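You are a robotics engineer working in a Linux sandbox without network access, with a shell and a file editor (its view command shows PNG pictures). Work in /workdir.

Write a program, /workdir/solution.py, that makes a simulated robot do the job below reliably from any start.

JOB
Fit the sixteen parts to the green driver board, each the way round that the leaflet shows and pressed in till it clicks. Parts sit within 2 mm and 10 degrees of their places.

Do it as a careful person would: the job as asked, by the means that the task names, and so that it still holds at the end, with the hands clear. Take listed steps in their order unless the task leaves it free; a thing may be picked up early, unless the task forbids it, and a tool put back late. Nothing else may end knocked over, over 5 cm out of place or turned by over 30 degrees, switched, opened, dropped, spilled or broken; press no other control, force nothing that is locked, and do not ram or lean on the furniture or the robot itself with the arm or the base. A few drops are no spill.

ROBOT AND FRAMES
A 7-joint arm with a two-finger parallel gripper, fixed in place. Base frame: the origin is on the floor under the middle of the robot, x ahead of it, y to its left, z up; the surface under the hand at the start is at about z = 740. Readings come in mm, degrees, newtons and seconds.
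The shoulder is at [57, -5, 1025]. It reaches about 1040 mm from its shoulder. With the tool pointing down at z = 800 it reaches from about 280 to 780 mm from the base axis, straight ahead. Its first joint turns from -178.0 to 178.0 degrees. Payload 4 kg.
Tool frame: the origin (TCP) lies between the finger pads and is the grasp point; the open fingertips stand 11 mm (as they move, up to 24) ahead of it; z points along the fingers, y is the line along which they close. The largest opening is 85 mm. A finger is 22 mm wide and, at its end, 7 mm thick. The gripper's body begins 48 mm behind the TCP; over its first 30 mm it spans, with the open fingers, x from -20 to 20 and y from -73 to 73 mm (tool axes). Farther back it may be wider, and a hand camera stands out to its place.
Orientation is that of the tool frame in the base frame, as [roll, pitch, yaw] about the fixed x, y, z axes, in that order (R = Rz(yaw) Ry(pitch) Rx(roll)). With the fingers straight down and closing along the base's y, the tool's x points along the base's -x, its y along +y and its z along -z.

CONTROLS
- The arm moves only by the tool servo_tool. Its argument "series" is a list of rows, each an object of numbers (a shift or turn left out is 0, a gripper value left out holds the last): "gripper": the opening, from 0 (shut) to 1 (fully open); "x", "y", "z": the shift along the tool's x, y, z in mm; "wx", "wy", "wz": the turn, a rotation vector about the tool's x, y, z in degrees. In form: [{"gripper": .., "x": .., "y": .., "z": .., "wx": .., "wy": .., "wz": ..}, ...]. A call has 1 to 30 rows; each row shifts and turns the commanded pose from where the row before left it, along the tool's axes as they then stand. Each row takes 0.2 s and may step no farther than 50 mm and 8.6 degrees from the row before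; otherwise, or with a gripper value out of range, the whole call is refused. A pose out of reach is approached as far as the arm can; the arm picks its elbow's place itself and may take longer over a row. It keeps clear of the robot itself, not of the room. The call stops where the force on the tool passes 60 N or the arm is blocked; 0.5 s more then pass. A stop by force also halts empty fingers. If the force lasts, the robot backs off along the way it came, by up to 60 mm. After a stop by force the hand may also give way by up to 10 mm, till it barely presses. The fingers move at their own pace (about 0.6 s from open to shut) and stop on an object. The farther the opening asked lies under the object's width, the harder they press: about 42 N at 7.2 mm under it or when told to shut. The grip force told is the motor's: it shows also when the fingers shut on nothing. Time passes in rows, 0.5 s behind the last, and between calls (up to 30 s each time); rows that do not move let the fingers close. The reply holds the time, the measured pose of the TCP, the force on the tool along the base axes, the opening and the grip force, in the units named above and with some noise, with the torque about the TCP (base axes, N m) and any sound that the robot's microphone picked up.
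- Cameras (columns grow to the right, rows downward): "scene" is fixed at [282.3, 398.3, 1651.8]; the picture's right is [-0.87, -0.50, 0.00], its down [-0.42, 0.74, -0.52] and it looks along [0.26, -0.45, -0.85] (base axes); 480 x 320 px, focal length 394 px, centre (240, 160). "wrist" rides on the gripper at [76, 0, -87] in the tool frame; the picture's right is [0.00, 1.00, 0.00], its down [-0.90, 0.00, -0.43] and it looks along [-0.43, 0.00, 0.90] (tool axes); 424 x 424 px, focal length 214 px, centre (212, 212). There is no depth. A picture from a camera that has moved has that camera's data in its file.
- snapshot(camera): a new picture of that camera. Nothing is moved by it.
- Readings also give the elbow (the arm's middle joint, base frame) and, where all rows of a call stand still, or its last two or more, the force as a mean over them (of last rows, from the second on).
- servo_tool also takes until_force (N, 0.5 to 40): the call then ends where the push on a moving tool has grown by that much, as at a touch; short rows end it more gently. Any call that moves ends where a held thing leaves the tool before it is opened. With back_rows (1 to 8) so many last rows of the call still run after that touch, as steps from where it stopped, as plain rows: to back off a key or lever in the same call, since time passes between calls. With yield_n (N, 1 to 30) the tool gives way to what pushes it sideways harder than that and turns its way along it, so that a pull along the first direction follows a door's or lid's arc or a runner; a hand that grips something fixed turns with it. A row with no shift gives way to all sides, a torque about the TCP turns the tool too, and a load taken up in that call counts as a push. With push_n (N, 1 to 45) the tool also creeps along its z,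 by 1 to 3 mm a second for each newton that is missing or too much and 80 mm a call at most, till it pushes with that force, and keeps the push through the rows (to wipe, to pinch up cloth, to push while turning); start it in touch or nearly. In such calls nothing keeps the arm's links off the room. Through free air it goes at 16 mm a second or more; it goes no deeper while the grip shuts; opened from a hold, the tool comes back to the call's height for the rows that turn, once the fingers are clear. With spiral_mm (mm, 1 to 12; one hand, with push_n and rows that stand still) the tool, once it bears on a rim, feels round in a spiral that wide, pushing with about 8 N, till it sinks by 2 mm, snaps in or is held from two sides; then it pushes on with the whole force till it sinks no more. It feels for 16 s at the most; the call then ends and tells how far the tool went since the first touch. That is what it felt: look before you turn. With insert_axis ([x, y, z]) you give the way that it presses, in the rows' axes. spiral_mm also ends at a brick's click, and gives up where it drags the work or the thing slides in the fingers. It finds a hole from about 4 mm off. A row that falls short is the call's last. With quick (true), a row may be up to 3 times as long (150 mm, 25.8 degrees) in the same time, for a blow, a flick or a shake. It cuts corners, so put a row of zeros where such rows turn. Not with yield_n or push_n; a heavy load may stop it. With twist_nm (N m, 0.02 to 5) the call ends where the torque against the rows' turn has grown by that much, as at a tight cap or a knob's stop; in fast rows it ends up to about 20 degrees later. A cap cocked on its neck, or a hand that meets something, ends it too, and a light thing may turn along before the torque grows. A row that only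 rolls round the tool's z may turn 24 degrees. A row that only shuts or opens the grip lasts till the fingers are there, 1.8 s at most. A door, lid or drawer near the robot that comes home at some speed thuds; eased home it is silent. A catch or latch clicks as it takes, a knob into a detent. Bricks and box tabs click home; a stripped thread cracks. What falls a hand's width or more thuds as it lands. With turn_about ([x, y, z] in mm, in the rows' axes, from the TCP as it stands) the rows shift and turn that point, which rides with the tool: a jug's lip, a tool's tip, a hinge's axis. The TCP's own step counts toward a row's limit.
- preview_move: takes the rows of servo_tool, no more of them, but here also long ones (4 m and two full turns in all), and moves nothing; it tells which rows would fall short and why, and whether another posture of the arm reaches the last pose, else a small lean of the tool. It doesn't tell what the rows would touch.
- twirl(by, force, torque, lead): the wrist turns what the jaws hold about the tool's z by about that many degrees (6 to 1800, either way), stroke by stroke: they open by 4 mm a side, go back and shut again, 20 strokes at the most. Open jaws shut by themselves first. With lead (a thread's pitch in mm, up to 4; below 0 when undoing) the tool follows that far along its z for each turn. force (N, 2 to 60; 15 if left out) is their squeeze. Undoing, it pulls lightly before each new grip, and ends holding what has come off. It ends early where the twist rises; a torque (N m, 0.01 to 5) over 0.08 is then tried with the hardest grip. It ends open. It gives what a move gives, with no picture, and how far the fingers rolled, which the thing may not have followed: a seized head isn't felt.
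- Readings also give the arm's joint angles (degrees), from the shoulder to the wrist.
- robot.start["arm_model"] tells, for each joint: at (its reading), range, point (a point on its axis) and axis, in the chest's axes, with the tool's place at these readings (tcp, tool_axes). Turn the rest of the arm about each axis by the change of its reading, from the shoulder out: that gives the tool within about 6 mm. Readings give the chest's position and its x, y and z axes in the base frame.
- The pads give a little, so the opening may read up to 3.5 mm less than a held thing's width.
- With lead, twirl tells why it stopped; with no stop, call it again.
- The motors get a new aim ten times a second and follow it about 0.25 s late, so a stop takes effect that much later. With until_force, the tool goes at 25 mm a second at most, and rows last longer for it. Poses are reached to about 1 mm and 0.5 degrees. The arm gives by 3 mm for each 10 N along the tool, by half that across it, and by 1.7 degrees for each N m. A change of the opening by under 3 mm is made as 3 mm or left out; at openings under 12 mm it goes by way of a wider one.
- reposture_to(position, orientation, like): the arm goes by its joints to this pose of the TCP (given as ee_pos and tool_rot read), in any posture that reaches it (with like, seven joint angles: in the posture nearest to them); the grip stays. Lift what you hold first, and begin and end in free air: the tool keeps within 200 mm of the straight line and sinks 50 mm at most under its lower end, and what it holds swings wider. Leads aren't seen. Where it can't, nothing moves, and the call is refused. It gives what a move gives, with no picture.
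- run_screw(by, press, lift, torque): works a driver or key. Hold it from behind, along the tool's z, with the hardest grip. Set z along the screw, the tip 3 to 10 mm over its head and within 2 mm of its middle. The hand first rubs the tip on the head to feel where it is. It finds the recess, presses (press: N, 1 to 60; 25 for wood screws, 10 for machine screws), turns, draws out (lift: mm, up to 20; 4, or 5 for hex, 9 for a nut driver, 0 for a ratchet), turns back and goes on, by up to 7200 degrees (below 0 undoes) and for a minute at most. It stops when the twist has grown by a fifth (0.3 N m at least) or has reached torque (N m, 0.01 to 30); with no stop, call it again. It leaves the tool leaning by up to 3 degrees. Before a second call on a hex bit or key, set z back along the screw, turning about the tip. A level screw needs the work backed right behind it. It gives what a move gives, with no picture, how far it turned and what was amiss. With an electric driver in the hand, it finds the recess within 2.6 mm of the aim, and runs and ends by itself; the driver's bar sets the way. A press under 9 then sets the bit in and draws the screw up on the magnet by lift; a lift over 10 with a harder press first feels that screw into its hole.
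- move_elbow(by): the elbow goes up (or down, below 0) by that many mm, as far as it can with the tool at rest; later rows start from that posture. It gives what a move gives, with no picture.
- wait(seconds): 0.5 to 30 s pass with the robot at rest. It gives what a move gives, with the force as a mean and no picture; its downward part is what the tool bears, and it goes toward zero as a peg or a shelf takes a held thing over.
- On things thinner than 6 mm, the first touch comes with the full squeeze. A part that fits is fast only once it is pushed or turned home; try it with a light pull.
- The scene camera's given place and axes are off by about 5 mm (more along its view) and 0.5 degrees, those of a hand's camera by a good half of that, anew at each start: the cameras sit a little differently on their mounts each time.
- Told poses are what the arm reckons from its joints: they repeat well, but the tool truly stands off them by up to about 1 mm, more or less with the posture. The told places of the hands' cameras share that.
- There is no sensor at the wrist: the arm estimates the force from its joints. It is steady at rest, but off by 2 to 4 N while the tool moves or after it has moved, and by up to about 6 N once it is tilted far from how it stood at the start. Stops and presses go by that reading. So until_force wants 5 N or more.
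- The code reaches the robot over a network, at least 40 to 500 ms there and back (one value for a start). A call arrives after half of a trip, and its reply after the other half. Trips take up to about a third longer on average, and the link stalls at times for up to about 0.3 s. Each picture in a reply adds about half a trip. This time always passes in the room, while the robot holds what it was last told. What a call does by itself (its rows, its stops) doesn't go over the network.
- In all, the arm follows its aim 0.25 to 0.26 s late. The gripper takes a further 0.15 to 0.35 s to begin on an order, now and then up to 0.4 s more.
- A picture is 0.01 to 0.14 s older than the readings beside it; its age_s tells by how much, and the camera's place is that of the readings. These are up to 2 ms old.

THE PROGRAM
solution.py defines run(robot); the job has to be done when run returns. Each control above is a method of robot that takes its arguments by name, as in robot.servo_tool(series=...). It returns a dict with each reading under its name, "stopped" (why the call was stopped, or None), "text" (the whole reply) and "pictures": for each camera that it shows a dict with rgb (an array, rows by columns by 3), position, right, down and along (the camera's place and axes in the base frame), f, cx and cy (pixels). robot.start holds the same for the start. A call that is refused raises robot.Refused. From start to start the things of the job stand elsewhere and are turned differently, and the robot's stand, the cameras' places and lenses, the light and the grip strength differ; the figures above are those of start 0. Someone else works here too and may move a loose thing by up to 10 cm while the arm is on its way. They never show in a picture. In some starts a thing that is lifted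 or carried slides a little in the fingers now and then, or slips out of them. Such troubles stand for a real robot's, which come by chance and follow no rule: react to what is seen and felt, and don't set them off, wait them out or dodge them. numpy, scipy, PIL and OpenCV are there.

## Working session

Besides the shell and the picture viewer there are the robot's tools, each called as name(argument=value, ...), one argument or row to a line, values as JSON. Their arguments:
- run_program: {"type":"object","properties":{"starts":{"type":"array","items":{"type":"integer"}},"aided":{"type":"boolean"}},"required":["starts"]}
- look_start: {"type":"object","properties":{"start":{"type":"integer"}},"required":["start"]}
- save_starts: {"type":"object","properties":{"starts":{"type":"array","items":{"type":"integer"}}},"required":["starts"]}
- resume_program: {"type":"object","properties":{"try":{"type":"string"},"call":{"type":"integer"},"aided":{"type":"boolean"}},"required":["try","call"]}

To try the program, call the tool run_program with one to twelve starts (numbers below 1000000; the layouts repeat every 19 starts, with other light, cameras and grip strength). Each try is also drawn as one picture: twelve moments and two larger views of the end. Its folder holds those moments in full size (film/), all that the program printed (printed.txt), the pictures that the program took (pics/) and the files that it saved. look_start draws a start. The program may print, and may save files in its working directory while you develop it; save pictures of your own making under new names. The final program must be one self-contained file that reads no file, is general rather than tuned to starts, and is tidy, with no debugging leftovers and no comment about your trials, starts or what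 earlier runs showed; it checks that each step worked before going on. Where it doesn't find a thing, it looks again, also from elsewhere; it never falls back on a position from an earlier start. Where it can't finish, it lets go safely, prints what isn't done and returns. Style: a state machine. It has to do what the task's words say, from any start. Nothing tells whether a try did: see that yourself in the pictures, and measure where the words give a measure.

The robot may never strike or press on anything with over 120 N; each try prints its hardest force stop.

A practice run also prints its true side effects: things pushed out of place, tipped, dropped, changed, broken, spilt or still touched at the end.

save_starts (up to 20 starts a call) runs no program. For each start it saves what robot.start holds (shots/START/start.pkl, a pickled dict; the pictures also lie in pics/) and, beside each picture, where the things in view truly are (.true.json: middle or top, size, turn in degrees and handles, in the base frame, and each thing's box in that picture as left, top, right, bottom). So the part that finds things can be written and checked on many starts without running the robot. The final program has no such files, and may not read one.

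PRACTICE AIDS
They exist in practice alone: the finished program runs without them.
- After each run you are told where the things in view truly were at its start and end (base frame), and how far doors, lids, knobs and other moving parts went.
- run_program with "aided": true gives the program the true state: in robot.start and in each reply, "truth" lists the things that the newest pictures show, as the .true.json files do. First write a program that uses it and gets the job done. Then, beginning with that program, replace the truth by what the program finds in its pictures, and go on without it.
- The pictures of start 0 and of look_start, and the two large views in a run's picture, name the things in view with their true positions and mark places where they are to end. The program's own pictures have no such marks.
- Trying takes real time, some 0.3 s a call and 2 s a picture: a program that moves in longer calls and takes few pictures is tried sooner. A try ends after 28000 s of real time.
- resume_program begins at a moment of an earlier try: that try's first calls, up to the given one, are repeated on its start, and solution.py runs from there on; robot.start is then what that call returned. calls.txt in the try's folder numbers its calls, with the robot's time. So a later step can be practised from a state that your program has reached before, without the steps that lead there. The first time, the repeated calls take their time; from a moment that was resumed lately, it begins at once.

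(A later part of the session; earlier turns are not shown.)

```bash
cd /workdir && cat src/a_head.py src/b_shape.py src/c_things.py
```

```text
import collections
import contextlib
import functools
import itertools
import math

import cv2
import numpy as np
from scipy import ndimage, optimize, spatial
from scipy.spatial.transform import Rotation

cv2.setNumThreads(1)


# --------------------------------------------------------------------------- geometry

X, Y, Z = np.eye(3)


def turn(vector):
    """Rotation matrix of a rotation vector in degrees."""
    return cv2.Rodrigues(np.radians(np.asarray(vector, float)))[0]


def turn_of(matrix):
    """Rotation vector, in degrees, of a rotation matrix."""
    return Rotation.from_matrix(matrix).as_rotvec(degrees=True)


def unit(vector):
    return vector / np.linalg.norm(vector)


def angle_between(a, b):
    return math.degrees(math.acos(np.clip(unit(a) @ unit(b), -1, 1)))


def swing(a, b):
    """The shortest rotation that takes direction a to direction b."""
    axis = np.cross(a, b)
    if np.linalg.norm(axis) < 1e-6:
        axis = np.cross(a, X if abs(unit(a)[0]) < 0.9 else Y)
    return turn(unit(axis) * angle_between(a, b))


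def skew(v):
    return np.array([[0, -v[2], v[1]], [v[2], 0, -v[0]], [-v[1], v[0], 0]])


class Pose:
    """A rigid frame: axes as the columns of R, origin t in mm."""

    def __init__(self, R=None, t=(0, 0, 0)):
        self.R = np.eye(3) if R is None else np.asarray(R, float)
        self.t = np.asarray(t, float)

    def __matmul__(self, other):
        if isinstance(other, Pose):
            return Pose(self.R @ other.R, self.R @ other.t + self.t)
        return np.asarray(other, float) @ self.R.T + self.t

    def inv(self):
        return Pose(self.R.T, -self.R.T @ self.t)

    def shifted(self, shift):
        return Pose(self.R, self.t + shift)

    def nudged(self, twist):
        """Shifted by twist[:3] and turned about its own origin by twist[3:] (radians, outer axes)."""
        return Pose(turn(np.degrees(twist[3:])) @ self.R, self.t + twist[:3])

    def angle_to(self, other):
        return math.degrees(math.acos(np.clip((np.sum(self.R * other.R) - 1) / 2, -1, 1)))


CORNERS = np.array(list(itertools.product((0, 1), repeat=3)), bool)


def corners(lo, hi):
    return np.where(CORNERS, np.asarray(hi, float)[..., None, :], np.asarray(lo, float)[..., None, :])


# --------------------------------------------------------------------------- shapes

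COLOURS = {
    "black": (39, 36, 34), "grey": (80, 76, 73), "metal": (145, 134, 124), "white": (190, 181, 170),
    "gold": (118, 84, 34), "yellow": (187, 142, 34), "orange": (170, 87, 32), "red": (162, 47, 40),
    "maroon": (105, 33, 28), "purple": (72, 39, 76), "navy": (49, 50, 77), "blue": (47, 66, 116), "green": (56, 107, 58),
}
MATERIALS = list(COLOURS)
FACES = 12
NORMALS = np.array([-X, X, -Y, Y, -Z, Z])
SECTORS = np.radians((np.arange(FACES - 2) + 0.5) * 360 / (FACES - 2) - 180)
ROUND_NORMALS = np.vstack([-Z, Z, np.c_[np.cos(SECTORS), np.sin(SECTORS), 0 * SECTORS]])


class Solid:
    """A box, an upright cylinder ("round"), a box turned by 45 degrees ("diamond") or a row of pins."""

    def __init__(self, material, x, y, z, form="box", pins=None):
        spans = [(-s, s) if np.isscalar(s) else s for s in (x, y, z)]
        self.lo, self.hi = np.sort(np.array(spans, float)).T
        self.material, self.form, self.pins = material, form, pins

    def shifted(self, shift):
        return Solid(self.material, *zip(self.lo + shift, self.hi + shift), self.form, self.pins)

    def tips(self):
        """The corners, or for a round solid points on its two rims."""
        if self.form == "box":
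            return corners(self.lo, self.hi)
        bearings = np.radians(np.arange(0, 360, 22.5 if self.form == "round" else 90))
        ring = np.array([(math.cos(b), math.sin(b), z) for b in bearings for z in (-1, 1)])
        return (self.lo + self.hi + ring * (self.hi - self.lo)) / 2

    def hit(self, origin, rays, inverse):
        """Ray lengths to this solid (inf for a miss) and the faces that the rays meet."""
        middle, half = (self.lo + self.hi) / 2, (self.hi - self.lo) / 2
        o = (origin - middle).astype("f4")
        half = half.astype("f4")
        if self.form == "diamond":
            eighth = turn(45 * Z).astype("f4")
            o, half = eighth @ o, half * np.float32([0.7071, 0.7071, 1])
            inverse = 1 / (np.tensordot(eighth, rays, 1) + 1e-9)
        base = inverse * -o[:, None, None]
        spread = np.abs(inverse) * half[:, None, None]
        near, far = base - spread, base + spread
        if self.form == "round":
            a = rays[0] ** 2 + rays[1] ** 2 + 1e-9
            b = (o[0] * rays[0] + o[1] * rays[1]) / a
            root = b * b - (o[0] ** 2 + o[1] ** 2 - half[0] ** 2) / a
            chord = np.sqrt(np.maximum(root, 0))
            length = np.maximum(-b - chord, near[2])
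            inside = (root > 0) & (length < np.minimum(chord - b, far[2]))
            bearing = np.arctan2(o[1] + length * rays[1], o[0] + length * rays[0])
            sector = np.minimum((bearing / np.pi + 1) / 2 * (FACES - 2), FACES - 3).astype("i2")
            face = np.where(length == near[2], rays[2] < 0, 2 + sector)
        else:
            length = np.maximum(np.maximum(near[0], near[1]), near[2])
            leave = np.minimum(np.minimum(far[0], far[1]), far[2])
            inside = length < leave
            face = np.where(length == near[2], 4 + int(o[2] > 0), np.where(length == near[1], 2 + int(o[1] > 0), int(o[0] > 0)))
            if self.pins:
                count, width = self.pins
                axis = int(half[1] > half[0])
                pitch = (2 * half[axis] - width) / (count - 1)
                a, b = ((o[axis] + half[axis] + t * rays[axis]) / pitch for t in (length, leave))
                inside &= np.floor(np.maximum(a, b)) > np.minimum(a, b) - width / pitch
        return np.where(inside & (length > 0), length, np.inf), face


class Shape:
    """A rigid set of solids that can be drawn as a camera sees it."""

    def __init__(self, solids):
        self.solids = solids
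        self.corners = corners([s.lo for s in solids], [s.hi for s in solids])
        self.lo, self.hi = self.corners.min((0, 1)), self.corners.max((0, 1))
        self.middle = (self.lo + self.hi) / 2
        self.radius = np.linalg.norm(self.hi - self.lo) / 2
        self.material = np.repeat([MATERIALS.index(s.material) for s in solids], FACES)
        self.normals = np.vstack([ROUND_NORMALS if s.form == "round" else np.tile(NORMALS, (2, 1)) for s in solids])

    def hull(self):
        return spatial.ConvexHull(np.vstack([s.tips() for s in self.solids]))

    def tips(self):
        return self.hull.points[self.hull.vertices]

    def window(self, view, pose, margin):
        """The pixel window (left, top, right, bottom) round the shape, or None if it is out of sight."""
        uv, depth = view.project(pose @ self.corners.reshape(-1, 3))
        if depth.min() < 20:
            return None
        lo = np.maximum(np.floor(uv.min(0) - margin), 0).astype(int)
        hi = np.minimum(np.ceil(uv.max(0) + margin), view.size).astype(int)
        return (*lo, *hi) if (hi - lo).min() > 2 * margin else None

    def may_cover(self, view, pose, window):
        uv, depth = view.project(pose @ corners(self.lo, self.hi))
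        return depth.max() > 10 and (uv.min(0) < window[2:]).all() and (uv.max(0) > window[:2]).all()

    def draw(self, view, pose, window, fine=1):
        """Face numbers (-1 for none) and depths in a window, with fine x fine rays to a pixel."""
        left, top, right, bottom = window
        row, column = np.ogrid[:(bottom - top) * fine, :(right - left) * fine]
        u = left + (column + (row % fine + 0.5) / fine) / fine
        v = top + (row + 1 - (column % fine + 0.5) / fine) / fine
        camera = pose.inv() @ view.camera
        x, y = ((u - view.centre[0]) / view.f).astype("f4"), ((v - view.centre[1]) / view.f).astype("f4")
        axes = camera.R.astype("f4")[:, :, None, None]
        rays = axes[:, 0] * x + axes[:, 1] * y + axes[:, 2]
        inverse = 1 / (rays + np.float32(1e-9))
        label, depth = np.full(x.shape, -1, "i4"), np.full(x.shape, np.inf, "f4")
        uv, ahead = view.project(pose @ self.corners)
        uv[ahead.min(1) < 10, :2] = (left, top), (right, bottom)
        uv = np.clip(uv, -1e5, 1e5)
        first = np.maximum((uv.min(1) - (left, top)) * fine - 1, 0).astype(int)
        last = np.minimum((uv.max(1) - (left, top)) * fine + 2, x.shape[::-1]).astype(int)
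        for number, (solid, a, b) in enumerate(zip(self.solids, first, last)):
            if b[0] > a[0] and b[1] > a[1]:
                part = np.s_[..., a[1]:b[1], a[0]:b[0]]
                length, face = solid.hit(camera.t, rays[part], inverse[part])
                nearer = length < depth[part]
                np.copyto(depth[part], length, where=nearer)
                np.copyto(label[part], face + number * FACES, where=nearer)
        return label, depth


# --------------------------------------------------------------------------- the parts and the board
#
# A part's origin lies at its pin tips, and its axes are those of the board when it is fitted as the leaflet shows.
# The board's x runs to the right and its y up in the leaflet's view from above; z = 0 is the top of the sockets.

def pair(make):
    return [solid for side in (1, -1) for solid in make(side)]


def header(length, row, reach, count):
    """The two pin rows under a module, along x."""
    return pair(lambda s: [Solid("black", length, (s * row - 1.27, s * row + 1.27), (6, 8.5)),
                           Solid("gold", reach, (s * row - 0.35, s * row + 0.35), (0, 10.6), pins=(count, 0.8))])


def fuse(colour):
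    return [Solid(colour, 9.4, 1.75, (6.1, 17.6)), Solid(colour, 9.4, 2.4, (17.6, 19)),
            Solid("metal", 7.3, 0.35, (0, 6.1), pins=(2, 5.2))]


SHAPES = {kind: Shape(solids) for kind, solids in {
    "controller": [Solid("blue", 21.7, 9, (8.4, 10.1)), *header(18.65, 7.6, 16.7, 14),
                   Solid("metal", (-23.8, -14.4), 4, (10.1, 13.8)), Solid("black", 4.75, 4.75, (10.1, 11.2), "diamond"),
                   Solid("white", (8, 12.1), 1.85, (10.1, 12.1)), Solid("black", (15.15, 18.85), 2.75, (10.1, 11.3))],
    "chip": [Solid("black", 17.8, 6.9, (6, 10.2)), Solid("white", (-16.1, -10.9), 2.6, (9.8, 10.6), "round"),
             Solid("metal", (-7.2, 14.2), 1.1, (9.8, 10.5), pins=(11, 1.3)),
             *pair(lambda s: [Solid("metal", 16.7, (s * 7.7, s * 8.1), (0, 6), pins=(14, 0.9)),
                              Solid("metal", 17.1, (s * 6.9, s * 8.1), (5.4, 8.6), pins=(14, 1.4))])],
    "capacitor": [Solid("navy", 7.8, 7.8, (6, 29.6), "round"), Solid("metal", 6.4, 6.4, (28, 29.8), "round"),
                  Solid("white", (-4.8, 8.1), 6.45, (6.1, 29.55), "round"), Solid("white", (3.8, 7.5), 2.8, (28, 29.9)),
                  Solid("metal", 4.1, 0.45, (0, 6), pins=(2, 0.7))],
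    "power module": [Solid("maroon", 21.15, 10.15, (8.5, 10.35)), *header(18.65, 8.8, 16.8, 14),
                     Solid("metal", (-20.05, -12.05), 4, (10.35, 20), "round"), Solid("black", (-10.5, -1.3), 4.4, (10.35, 14.2)),
                     Solid("black", (1, 13.05), 5.8, (10.35, 17)), Solid("blue", (14.8, 19.6), 4.65, (10.35, 20.1))],
    "driver": [Solid("purple", 7.55, 10.05, (8.45, 10.25)), Solid("gold", 4.7, (-0.45, 9.35), (10.25, 20.6)),
               Solid("white", 2.1, (-8.8, -4.6), (10.25, 12.1), "round"),
               *pair(lambda s: [Solid("black", (s * 5.1, s * 7.55), 9.9, (6, 8.45)),
                                Solid("gold", (s * 5.9, s * 6.65), 8.3, (0, 10.6), pins=(8, 0.9))])],
    "plug": [Solid("green", 7.8, (-7.35, 5.3), (6.1, 19.7)), Solid("green", 6.8, 3.8, (0, 6.1)),
             Solid("black", 6.8, (-7.6, -7.3), (9, 15.9), pins=(3, 3.6)),
             *[Solid("metal", (x - 1.5, x + 1.5), (-3, 0), (18.7, 20.1), "round") for x in (-5, 0, 5)]],
    "relay": [Solid("orange", 14.2, 6.25, (9.2, 31.7)), Solid("black", 14.2, 6.25, (6.2, 9.2)),
              *pair(lambda s: [Solid("metal", 11, (s * 3.65, s * 4.15), (0, 6.2), pins=(4, 2.6))])],
    "yellow fuse": fuse("yellow"),
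    "red fuse": fuse("red"),
}.items()}


def twins(kind):
    """The turns of a part after which it looks and fits the same."""
    return [np.eye(3), turn(180 * Z)] if kind in ("relay", "yellow fuse", "red fuse") else [np.eye(3)]


def socket_shape(colour, x, y, bar=0.0):
    """An open box of these half sizes, with a bar between its two grooves."""
    solids = [Solid("gold", x - 2.4, y - 2.4, (-6.9, -6.4))]
    for outer, inner, top in ((0, 1.25, 0), (1.25, 2.4, -0.6)):
        solids += pair(lambda s: [Solid(colour, x - outer, (s * (y - outer), s * (y - inner)), (-6.9, top)),
                                  Solid(colour, (s * (x - outer), s * (x - inner)), y - inner, (-6.9, top))])
    if bar:
        solids.append(Solid(colour, *((x - 2.4, bar) if x > y else (bar, y - 2.4)), (-6.9, 0)))
    return Shape(solids)


class Socket:
    """A place on the board for one kind of part."""

    def __init__(self, kind, x, y, shape):
        self.kind, self.shape = kind, shape
        self.mouth, self.home = Pose(t=(x, y, 0)), Pose(t=(x, y, -6))


BOARD_SHAPE = Shape([Solid("grey", (-124, 126), 80, (-24, -13)), Solid("green", (-107, 109), 70, (-13, -7))])
COLUMNS = (-89, -49, -9, 31)
SOCKETS = [
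    Socket("controller", -81, 44, socket_shape("black", 21.75, 11.05, 5.65)),
    Socket("chip", -25, 44, socket_shape("black", 20.4, 11.1, 5.65)),
    Socket("capacitor", 85, 46, socket_shape("black", 7, 3.5)),
    Socket("power module", 33, 44, socket_shape("black", 21.8, 12.45, 6.95)),
    *[Socket("driver", x, -10, socket_shape("black", 9.9, 12.95, 4.45)) for x in COLUMNS],
    *[Socket("plug", x, -54, socket_shape("green", 9.85, 6.8)) for x in COLUMNS],
    Socket("yellow fuse", 95, 14, socket_shape("yellow", 10.2, 3.7)),
    Socket("red fuse", 67, 14, socket_shape("red", 10.2, 3.7)),
    *[Socket("relay", 81, y, socket_shape("black", 13.75, 7.3, 1.95)) for y in (-18, -54)],
]
```

```bash
cd /workdir && cat src/d_fit.py src/e_board.py src/f_ground.py
```

```text
# --------------------------------------------------------------------------- pictures and pose fitting

CAMERA_IN_TOOL = Pose(np.array([[0, 1, 0], [-0.9026, 0, -0.4305], [-0.4305, 0, 0.9026]]).T, (76, 0, -87))
PALETTE = np.array(list(COLOURS.values()), "f4")


def pad_tip(gap):
    """How far the fingertips stand ahead of the TCP at this opening."""
    return 24.0 - 57.2 + math.sqrt(57.2 ** 2 - (gap / 2 - 5.5) ** 2)


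def pad_shape(gap):
    """The two finger pads in the tool frame, as they show in pictures."""
    g, x, z = gap / 2, (-10.95, 9.55), (pad_tip(gap) - 36.4, pad_tip(gap) - 0.4)
    return Shape(pair(lambda s: [Solid("black", x, (s * g, s * (g + 2.25)), z), Solid("grey", x, (s * (g + 2.25), s * (g + 7.8)), z)]))


def link_shape(gap):
    """The links behind the pads and the palm, as far as the wrist camera can see them."""
    g, tip = gap / 2, pad_tip(gap)
    return Shape([Solid("black", 20, 40, (-70, -46)),
                  *pair(lambda s: [Solid("black", 8, (s * (g + 7.6), s * (g + 15)), (tip - 45, tip - 7)),
                                   Solid("black", 20, (s * (g + 2), s * (g + 30)), (tip - 55, tip - 36)),
                                   Solid("black", 20, (s * g / 2, s * 75), (-70, tip - 46))])])


@functools.lru_cache(64)
def finger_depths(gap, mount, f, size):
    """The depth of the gripper in each pixel of a wrist picture."""
    lens = Lens(CAMERA_IN_TOOL @ mount, f, size)
    return np.minimum(*(shape(gap).draw(lens, Pose(), (0, 0, *size))[1] for shape in (pad_shape, link_shape)))


class Lens:
    """A pinhole camera."""

    def __init__(self, camera, f, size):
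        self.camera, self.f, self.size, self.centre = camera, f, size, np.array(size) / 2

    def project(self, points):
        q = (points - self.camera.t) @ self.camera.R
        return q[..., :2] / np.maximum(q[..., 2:], 1e-3) * self.f + self.centre, q[..., 2]

    def rays(self, uv):
        """Directions, of depth 1, through these pixel positions."""
        xy = (np.asarray(uv, float) - self.centre) / self.f
        return xy @ self.camera.R[:, :2].T + self.camera.R[:, 2]

    def on_level(self, uv, z):
        rays = self.rays(uv)
        return self.camera.t + rays * (z - self.camera.t[2]) / rays[..., 2:]


class View(Lens):
    """A wrist picture; mount is the camera's true pose in its told frame."""

    def __init__(self, picture, gap, mount=Pose()):
        u, _, vt = np.linalg.svd(np.c_[picture["right"], picture["down"], picture["along"]])
        self.told, self.rgb = Pose(u @ vt, picture["position"]), np.asarray(picture["rgb"])
        super().__init__(self.told, picture["f"], self.rgb.shape[1::-1])
        self.centre = np.array([picture["cx"], picture["cy"]])
        self.tool, self.gap = self.told @ CAMERA_IN_TOOL.inv(), gap
        self.remount(mount)

    def remount(self, mount):
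        self.mount, self.camera = mount, self.told @ mount
        self.fingers = finger_depths(round(self.gap), mount, self.f, self.size)

    def nearest(self, bodies, window, fingers=True):
        """The depth, in a window, of the nearest of the fingers and these shapes at their poses."""
        depth = self.fingers[window[1]:window[3], window[0]:window[2]] + (0 if fingers else np.inf)
        for shape, pose in bodies:
            if shape.may_cover(self, pose, window):
                depth = np.minimum(depth, shape.draw(self, pose, window)[1])
        return depth


def blur(image, sigma):
    return cv2.GaussianBlur(image, (0, 0), sigma, borderType=cv2.BORDER_REPLICATE).reshape(image.shape)


def grow(mask, pixels):
    disc = cv2.getStructuringElement(cv2.MORPH_ELLIPSE, (2 * pixels + 1,) * 2)
    return cv2.dilate(mask.astype("u1"), disc) > 0


class Patch:
    """A shape drawn over its part of a picture, with the colours of faces and backdrop fitted to the picture."""

    LENS_BLUR = 0.45

    def __init__(self, view, shape, pose, window, others=(), soft=0.7, fine=2, stiffness=1.0, fingers=True):
        left, top, right, bottom = self.window = window
        self.view, self.shape, self.pose, self.fine = view, shape, pose, fine
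        self.sigma = math.hypot(soft, self.LENS_BLUR)
        crop = np.s_[top:bottom, left:right]
        raw = view.rgb[crop].astype("f4")
        self.seen = blur(raw, soft)
        reach = int(round(1 + 1.5 * soft))

        label, depth = shape.draw(view, pose, window, fine)
        self.faces = np.unique(label[label >= 0])
        self.shares = self.spread(label)
        self.cover = self.shares.sum(2)
        depth = depth.reshape(bottom - top, fine, right - left, fine).min((1, 3))
        body = np.isfinite(depth)
        self.depth = np.where(body, depth, cv2.erode(depth, np.ones((2 * reach + 3,) * 2, "u1")))

        other = view.nearest(others, window, fingers)
        hidden = grow(other < np.where(body, depth - 0.5, self.depth + 12), reach - 1)
        self.used = grow(body, reach) & ~hidden & np.isfinite(self.depth)
        self.shown = float(self.cover[~hidden].sum())
        if self.shown < 12:
            return

        outside = (~grow(body, reach - 1) & ~hidden).astype("f4")[..., None]
        sums = np.dstack([raw * outside, outside])
        sums = blur(sums, 1.3 * soft + 0.3) + 0.01 * blur(sums, 3 * soft + 1) + 1e-5 * sums.mean((0, 1))
        self.backdrop = sums[..., :3] / (sums[..., 3:] + 1e-12)

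        shares = self.shares[self.used]
        target = (self.seen - (1 - self.cover[..., None]) * self.backdrop)[self.used]
        nominal = PALETTE[shape.material[self.faces]]
        nominal = nominal * (0.85 + 0.15 * (shape.normals[self.faces] @ pose.R[2]))[:, None].astype("f4")
        guess = shares @ nominal
        nominal *= np.clip((guess * target).sum() / ((guess * guess).sum() + 1e-6), 0.6, 2)
        self.solver = np.linalg.inv(shares.T @ shares + stiffness * np.eye(len(nominal), dtype="f4"))
        self.colours = self.solver @ (shares.T @ target + stiffness * nominal)
        self.error = target - shares @ self.colours
        self.weight = 1 / (1 + (self.error ** 2).sum(1) / 30 ** 2)
        self.misfit = -float(np.log(self.weight).mean())

    def spread(self, label):
        """The share that each visible face has in each pixel, blurred like the picture."""
        rows, columns = np.nonzero(label >= 0)
        height, width, count = label.shape[0] // self.fine, label.shape[1] // self.fine, max(len(self.faces), 1)
        face = np.minimum(np.searchsorted(self.faces, label[rows, columns]), count - 1)
        index = (rows // self.fine * width + columns // self.fine) * count + face
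        shares = np.bincount(index, minlength=height * width * count).astype("f4") / self.fine ** 2
        return blur(shares.reshape(height, width, count), self.sigma)

    def slopes(self):
        """How the drawn pixels change with a twist of the pose: an array of pixels x colours x 6."""
        painted = self.shares @ self.colours
        rows, columns = np.nonzero(self.used)
        gradient = []
        for dx, dy in ((1, 0), (0, 1)):
            of_paint, of_cover = (cv2.Sobel(a, cv2.CV_32F, dx, dy, ksize=1, scale=0.5)[rows, columns] for a in (painted, self.cover))
            gradient.append(of_paint - of_cover[:, None] * self.backdrop[rows, columns])
        view, depth = self.view, self.depth[rows, columns][:, None]
        uv = np.c_[columns + self.window[0], rows + self.window[1]] + 0.5
        xy = (uv - view.centre) / view.f
        arm = view.camera.t + view.rays(uv) * depth - self.pose.t
        slopes = 0
        for axis in (0, 1):
            shift = (view.camera.R[:, axis] - xy[:, axis:axis + 1] * view.camera.R[:, 2]) * view.f / depth
            slopes = slopes - gradient[axis][:, :, None] * np.hstack([shift, np.cross(arm, shift)])[:, None, :]
        return slopes

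    def equations(self):
        """Normal equations of the twist, scaled so that their inverse is roughly a covariance."""
        slopes, shares = self.slopes().reshape(-1, 18), self.shares[self.used]
        slopes = slopes - shares @ (self.solver @ (shares.T @ slopes))
        weighted = (slopes * (self.weight / 30 ** 2)[:, None]).reshape(-1, 6)
        return weighted.T @ slopes.reshape(-1, 6), weighted.T @ self.error.ravel()


def patch_of(view, shape, pose, others=(), soft=0.7, **options):
    window = shape.window(view, pose, int(4 + 3 * soft))
    if window is None:
        return None
    patch = Patch(view, shape, pose, window, others, soft, **options)
    return patch if patch.shown >= 12 else None


def lever(origin, point):
    """Turns a twist about origin into the same twist about point."""
    matrix = np.eye(6)
    matrix[:3, 3:] = -skew(point - origin)
    return matrix


# --------------------------------------------------------------------------- finding the board

TABLE, TRAY, FOAM, BOARD_TOP = 740.0, 749.0, 755.0, 773.0
BOARD_MISFIT = 0.5
CELL = 4.0
FIELD = np.stack(np.meshgrid(np.arange(240, 1040, CELL), np.arange(-680, 800, CELL), indexing="ij"), -1)


def tones(rgb):
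    """Log brightness and the two log colour ratios (red and blue against green)."""
    logs = np.log(np.asarray(rgb, "f4") + 14)
    return np.stack([logs.mean(-1), logs[..., 0] - logs[..., 1], logs[..., 2] - logs[..., 1]], -1)


def sample(image, uv):
    return cv2.remap(image, (uv - 0.5).astype("f4"), None, cv2.INTER_LINEAR)


def from_above(views, z, test):
    """For each cell of the field at height z, the share of the views in which its colour passes the test."""
    votes = weights = 1e-3
    for view in views:
        uv, depth = view.project(np.dstack([FIELD, np.full(FIELD.shape[:2], z)]))
        clear = (~grow(np.isfinite(view.fingers), 6)).astype("f4")
        weight = sample(clear, uv) * (depth > 50) * (200 / np.maximum(depth, 50)) ** 2
        votes = votes + weight * sample(test(tones(blur(view.rgb, 1))).astype("f4"), uv)
        weights = weights + weight
    return (votes / (weights + 0.02)).astype("f4")


def best_match(image, boxes, yaws, reach):
    """Where a pattern of weighted rectangles (weight, x, y, half x, half y) fits the field best: place, yaw, score."""
    steps = np.arange(-(reach // CELL), reach // CELL + 1) * CELL
    grid = np.stack(np.meshgrid(steps, steps, indexing="ij"), -1)
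    best = (None, None, -math.inf)
    for yaw in yaws:
        local, pattern = grid @ turn(yaw * Z)[:2, :2], 0
        for weight, *box in boxes:
            pattern = pattern + weight * np.clip((box[2:] - np.abs(local - box[:2])) / CELL + 0.5, 0, 1).prod(-1)
        scores = cv2.filter2D(image, -1, pattern.astype("f4"), borderType=cv2.BORDER_CONSTANT) / np.maximum(pattern, 0).sum()
        cell = np.unravel_index(scores.argmax(), scores.shape)
        if scores[cell] > best[2]:
            best = (FIELD[cell], yaw, scores[cell])
    return best


def is_green(tone):
    return (tone[..., 1] < -0.15) & (tone[..., 2] < -0.1)


def spot_board(views):
    """The rough pose of the board, from its green with the sockets as holes in it; None if it is not in the views."""
    green = from_above(views, BOARD_TOP - 5, is_green)
    boxes = [(2, 0, 0, 108, 70), (-1, 0, 0, 122, 84)]
    boxes += [(-3, *s.mouth.t[:2], *s.shape.hi[:2]) for s in SOCKETS if s.kind != "plug"]
    _, yaw, _ = best_match(green, boxes, range(0, 360, 6), 150)
    place, yaw, score = best_match(green, boxes, yaw + np.arange(-4, 5), 150)
    return Pose(turn(yaw * Z), (*place, BOARD_TOP)) if score > 0.3 else None


def sockets_in_view(view, board):
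    """The sockets whose middles the view shows, the nearest first."""
    uv, depth = view.project(board @ np.array([s.mouth.t for s in SOCKETS]))
    inside = ((uv > 0) & (uv < view.size)).all(1) & (depth < 300)
    return [SOCKETS[i] for i in np.argsort(depth) if inside[i] and view.fingers[int(uv[i, 1]), int(uv[i, 0])] > depth[i]]


def outline_equations(view, board, socket, fitted, others, reach=14):
    """Normal equations of a socket's twist from where its outline matches a hole in the green, within reach pixels."""
    pose = board @ socket.mouth
    bodies = [(socket.shape, pose)] + ([(SHAPES[socket.kind], board @ fitted[socket])] if socket in fitted else [])
    window = socket.shape.window(view, pose, 2 * reach)
    if window is None or socket.kind == "plug":
        return None
    crop = np.s_[window[1]:window[3], window[0]:window[2]]
    body = np.any([shape.draw(view, at, window)[0] >= 0 for shape, at in bodies], 0)
    clear = ~grow(np.isfinite(view.nearest(others, window)), 3)
    if (body & clear).sum() < 0.6 * body.sum() or not body.any():
        return None
    holes = np.where(is_green(tones(blur(view.rgb[crop], 0.8))), -1, 1) * clear
    pattern = 2.0 * body - grow(body, 4)
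    scores = cv2.matchTemplate(np.pad(holes, reach).astype("f4"), pattern.astype("f4"), cv2.TM_CCORR)
    scores = blur(scores, 1.2)
    offset = np.array(np.unravel_index(scores.argmax(), scores.shape))[::-1] - reach
    uv, depth = view.project(pose.t)
    xy = (uv - view.centre) / view.f
    slopes = np.hstack([(view.camera.R[:, :2] - np.outer(view.camera.R[:, 2], xy)).T * view.f / depth, np.zeros((2, 3))])
    return slopes, offset


def fit_board(views, board, softs, fitted={}, others=(), calibrate=False, limit=10):
    """Refines the board's pose and, if asked, the camera's mount. Gives the pose, the mount and the mean misfit.

    Each entry of softs is one step: a blur for a fit of the sockets' faces, or None for a match of their outlines.
    fitted maps a socket to the pose of its part on the board, and others are the shapes and poses of things in the way.
    """
    mount, misfits = views[0].mount, [1.0]
    for soft in softs:
        prior = np.diag([0.05] * 3 + [300.0] * 3 + ([0.05] * 3 + [1e4] * 3) * calibrate)
        bodies = [(SHAPES[s.kind], board @ pose) for s, pose in fitted.items()] + list(others)
        matrix, vector, misfits, rows, offsets = prior.copy(), np.zeros(len(prior)), [1.0], [], []
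        for view in views:
            sockets = sorted(sockets_in_view(view, board), key=lambda s: s in fitted)
            for socket in sockets[:limit] if soft else sockets:
                pose = board @ socket.mouth
                chain = lever(board.t, pose.t)
                if calibrate:
                    chain = np.hstack([chain, -lever(view.camera.t, pose.t) @ np.kron(np.eye(2), view.told.R)])
                if soft is None:
                    if match := outline_equations(view, board, socket, fitted, others):
                        rows.append(match[0] @ chain)
                        offsets.append(match[1])
                elif patch := patch_of(view, socket.shape, pose, bodies, soft, stiffness=2 + 4 * soft ** 2):
                    a, b = patch.equations()
                    matrix += chain.T @ a @ chain
                    vector += chain.T @ b
                    misfits.append(patch.misfit)
            if calibrate and soft and view in views[:5]:
                pads = patch_of(view, pad_shape(view.gap), view.tool, [(link_shape(view.gap), view.tool)], soft, stiffness=2 + 4 * soft ** 2, fingers=False)
                chain = np.hstack([np.zeros((6, 6)), -lever(view.camera.t, view.tool.t) @ np.kron(np.eye(2), view.told.R)])
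                a, b = pads.equations()
                matrix += chain.T @ a @ chain
                vector += chain.T @ b
        step = np.linalg.solve(matrix, vector)
        for scale in (8, 4, 2, 1.5, 1.5) if rows else ():
            weights = 1 / (1 + ((offsets - np.array(rows) @ step) ** 2).sum(1) / scale ** 2)
            step = np.linalg.solve(prior + np.einsum("n,nij,nik->jk", weights, rows, rows), np.einsum("n,nij,ni->j", weights, rows, offsets))
        board = board.nudged(step[:6])
        if calibrate:
            mount = mount.nudged(step[6:])
            for view in views:
                view.remount(mount)
    return board, mount, float(np.median(misfits))


# --------------------------------------------------------------------------- the ground that the parts lie on
#
# The tray's and the leaflet's frames lie on the table, with x away from the robot.

PADS = [((-111, 112.5), (160, 324.5)), ((-74.5, 112.5), (-320, -160))]
HOLDERS = [((80, 92), (-299, -281)), ((14.5, 26.5), (-292, -268)), ((-45.5, -33.5), (-292, -268))]
TRAY_SHAPE = Shape([Solid("white", 150, 350, (0, TRAY - TABLE)), *[Solid("red", x, y, (0, FOAM - TABLE)) for x, y in PADS],
                    *[Solid("red", x, y, (0, FOAM + 7 - TABLE)) for x, y in HOLDERS]])
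LABEL_SHAPE = Shape([Solid("white", (-144, -124), (239, 339), (0, TRAY - TABLE))])
LEAFLET_SHAPE = Shape([Solid("white", (0, 20), 216, (0, 300))])
LEAFLET_LEAN = 29
TABLE_TOP = ((-350, 330), (-620, 600))


def is_pink(tone):
    return (tone[..., 1] > 0.08) & (tone[..., 2] > -0.14)


def is_pale(tone):
    return (tone[..., 0] > 4.85) & (tone[..., 2] > -0.2)


def is_cloth(tone):
    return (tone[..., 1] - tone[..., 2] < -0.36) & (tone[..., 2] > 0)


def find_tray(views):
    """The tray's pose, from its two pink pads; None if they are not in the views."""
    boxes = [(weight, np.mean(x), np.mean(y), np.ptp(x) / 2 + rim, np.ptp(y) / 2 + rim) for x, y in PADS for weight, rim in ((2, 0), (-1, 16))]
    place, yaw, score = best_match(from_above(views, FOAM, is_pink), boxes, range(-12, 13, 2), 360)
    if score < 0.4:
        return None
    steps = np.linspace(0.05, 0.95, 14)[:, None]
    rims = [np.array([[x[i], y[j], FOAM - TABLE] for i, j in ((0, 0), (1, 0), (1, 1), (0, 1), (0, 0))]) for x, y in PADS]
    points = np.array([a + steps * (b - a) for rim in rims for a, b in zip(rim, rim[1:])])
    outward = np.array([np.cross(unit(side[1] - side[0]), Z) for side in points])[:, None]
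    reds = [tones(blur(view.rgb, 0.7))[..., :2].sum(2) for view in views]

    def frame(p):
        return Pose(turn(p[2] / 5 * Z), (*p[:2], TABLE))

    def dullness(p, reach):
        total = 0
        for view, red in zip(views, reds):
            inner, outer = (view.project(frame(p) @ (points + side * reach * outward))[0] for side in (-1, 1))
            shown = np.minimum(*(sample(np.isinf(view.fingers).astype("f4"), uv) for uv in (inner, outer))) > 0.99
            total -= np.clip(sample(red, inner) - sample(red, outer), 0, 0.3)[shown].sum()
        return total

    best = np.array([*place, 5 * yaw])
    for reach in (5, 1.5):
        best = optimize.minimize(dullness, best, (reach,), "Nelder-Mead", options={
            "initial_simplex": best + reach * np.vstack([np.zeros(3), np.eye(3)]), "xatol": 0.15, "fatol": 1}).x
    return frame(best)


def find_leaflet(views, tray):
    """The pose of the leaflet that leans behind the tray; None if it is not in the views."""
    pale = from_above(views, TABLE, is_pale)
    pale[(FIELD - tray.t[:2]) @ tray.R[:2, 0] < TRAY_SHAPE.hi[0] + 10] = 0
    place, yaw, score = best_match(pale, [(2, 10, 0, 10, 210), (-1, 2, 0, 18, 240)], range(-16, 17), 260)
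    return Pose(turn(yaw * Z) @ turn(LEAFLET_LEAN * Y), (*place, TABLE)) if score > 0.4 else None


class Relief:
    """The height of everything on the table, on a grid of 1 mm."""

    ORIGIN, SIZE = FIELD[0, 0].astype(int), tuple(int(n * CELL) for n in FIELD.shape[:2])

    def __init__(self, heights):
        self.heights = heights

    def with_bodies(self, bodies):
        heights = self.heights.copy()
        for shape, pose in bodies:
            points, middle, distance = pose @ shape.tips, pose @ shape.middle, 100 * shape.radius
            lo = np.maximum(points.min(0)[:2].astype(int) - 1 - self.ORIGIN, 0)
            hi = np.minimum(points.max(0)[:2].astype(int) + 2 - self.ORIGIN, self.SIZE)
            if (hi > lo).all():
                lens = Lens(Pose(np.c_[Y, X, -Z], middle + distance * Z), distance, self.SIZE)
                lens.centre = (middle[:2] - self.ORIGIN + 0.5)[::-1]
                area = heights[lo[0]:hi[0], lo[1]:hi[1]]
                np.maximum(area, middle[2] + distance - shape.draw(lens, pose, (*lo[::-1], *hi[::-1]))[1], out=area)
        return Relief(heights)

    def widened(self, margin):
        return Relief(cv2.dilate(self.heights, cv2.getStructuringElement(cv2.MORPH_ELLIPSE, (2 * margin + 1,) * 2)))

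    def under(self, points):
        cell = np.clip(np.rint(points[..., :2]).astype(int) - self.ORIGIN, 0, np.subtract(self.SIZE, 1))
        return self.heights[cell[..., 0], cell[..., 1]]

    def clearance(self, points):
        """How far the lowest of these points (along the last axis but one) is above the relief."""
        return (points[..., 2] - self.under(points)).min(-1)


class Ground:
    """What stands fixed on the table: the tray, the leaflet and the cloth."""

    def __init__(self, views, tray, leaflet):
        self.tray, self.leaflet = tray, leaflet
        local = (FIELD - tray.t[:2]) @ tray.R[:2, :2]
        cloth = (from_above(views, TABLE + 8, is_cloth) > 0.4) & (np.abs(local) > TRAY_SHAPE.hi[:2] + 12).any(2)
        cloth = cv2.morphologyEx(cloth.astype("u1"), cv2.MORPH_OPEN, np.ones((7, 7), "u1"))
        for outline in cv2.findContours(grow(cloth, 3).astype("u1"), cv2.RETR_EXTERNAL, cv2.CHAIN_APPROX_SIMPLE)[0]:
            cv2.fillConvexPoly(cloth, cv2.convexHull(outline), 1)
        cloth = cloth > 0
        behind = (FIELD - leaflet.t[:2]) @ np.c_[unit(leaflet.R[:2, 0]), leaflet.R[:2, 1]]
        on_table = np.all([(lo < local[..., i]) & (local[..., i] < hi) for i, (lo, hi) in enumerate(TABLE_TOP)], 0)
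        self.open = on_table & ~cloth & ~((behind[..., 0] > 0) & (np.abs(behind[..., 1]) < LEAFLET_SHAPE.hi[1]))
        heights = np.where(local[..., 1] > TABLE_TOP[1][1], 2000, np.where(cloth, TABLE + 25, TABLE)).astype("f4")
        relief = Relief(np.kron(heights, np.ones((int(CELL),) * 2, "f4")))
        self.relief = relief.with_bodies([(TRAY_SHAPE, tray), (LEAFLET_SHAPE, leaflet)])

    def is_open(self, points):
        """Whether a part could lie at these places."""
        cell = np.rint((points[..., :2] - FIELD[0, 0]) / CELL).astype(int)
        inside = ((cell >= 0) & (cell < FIELD.shape[:2])).all(-1)
        return inside & self.open[cell[..., 0] * inside, cell[..., 1] * inside]
```

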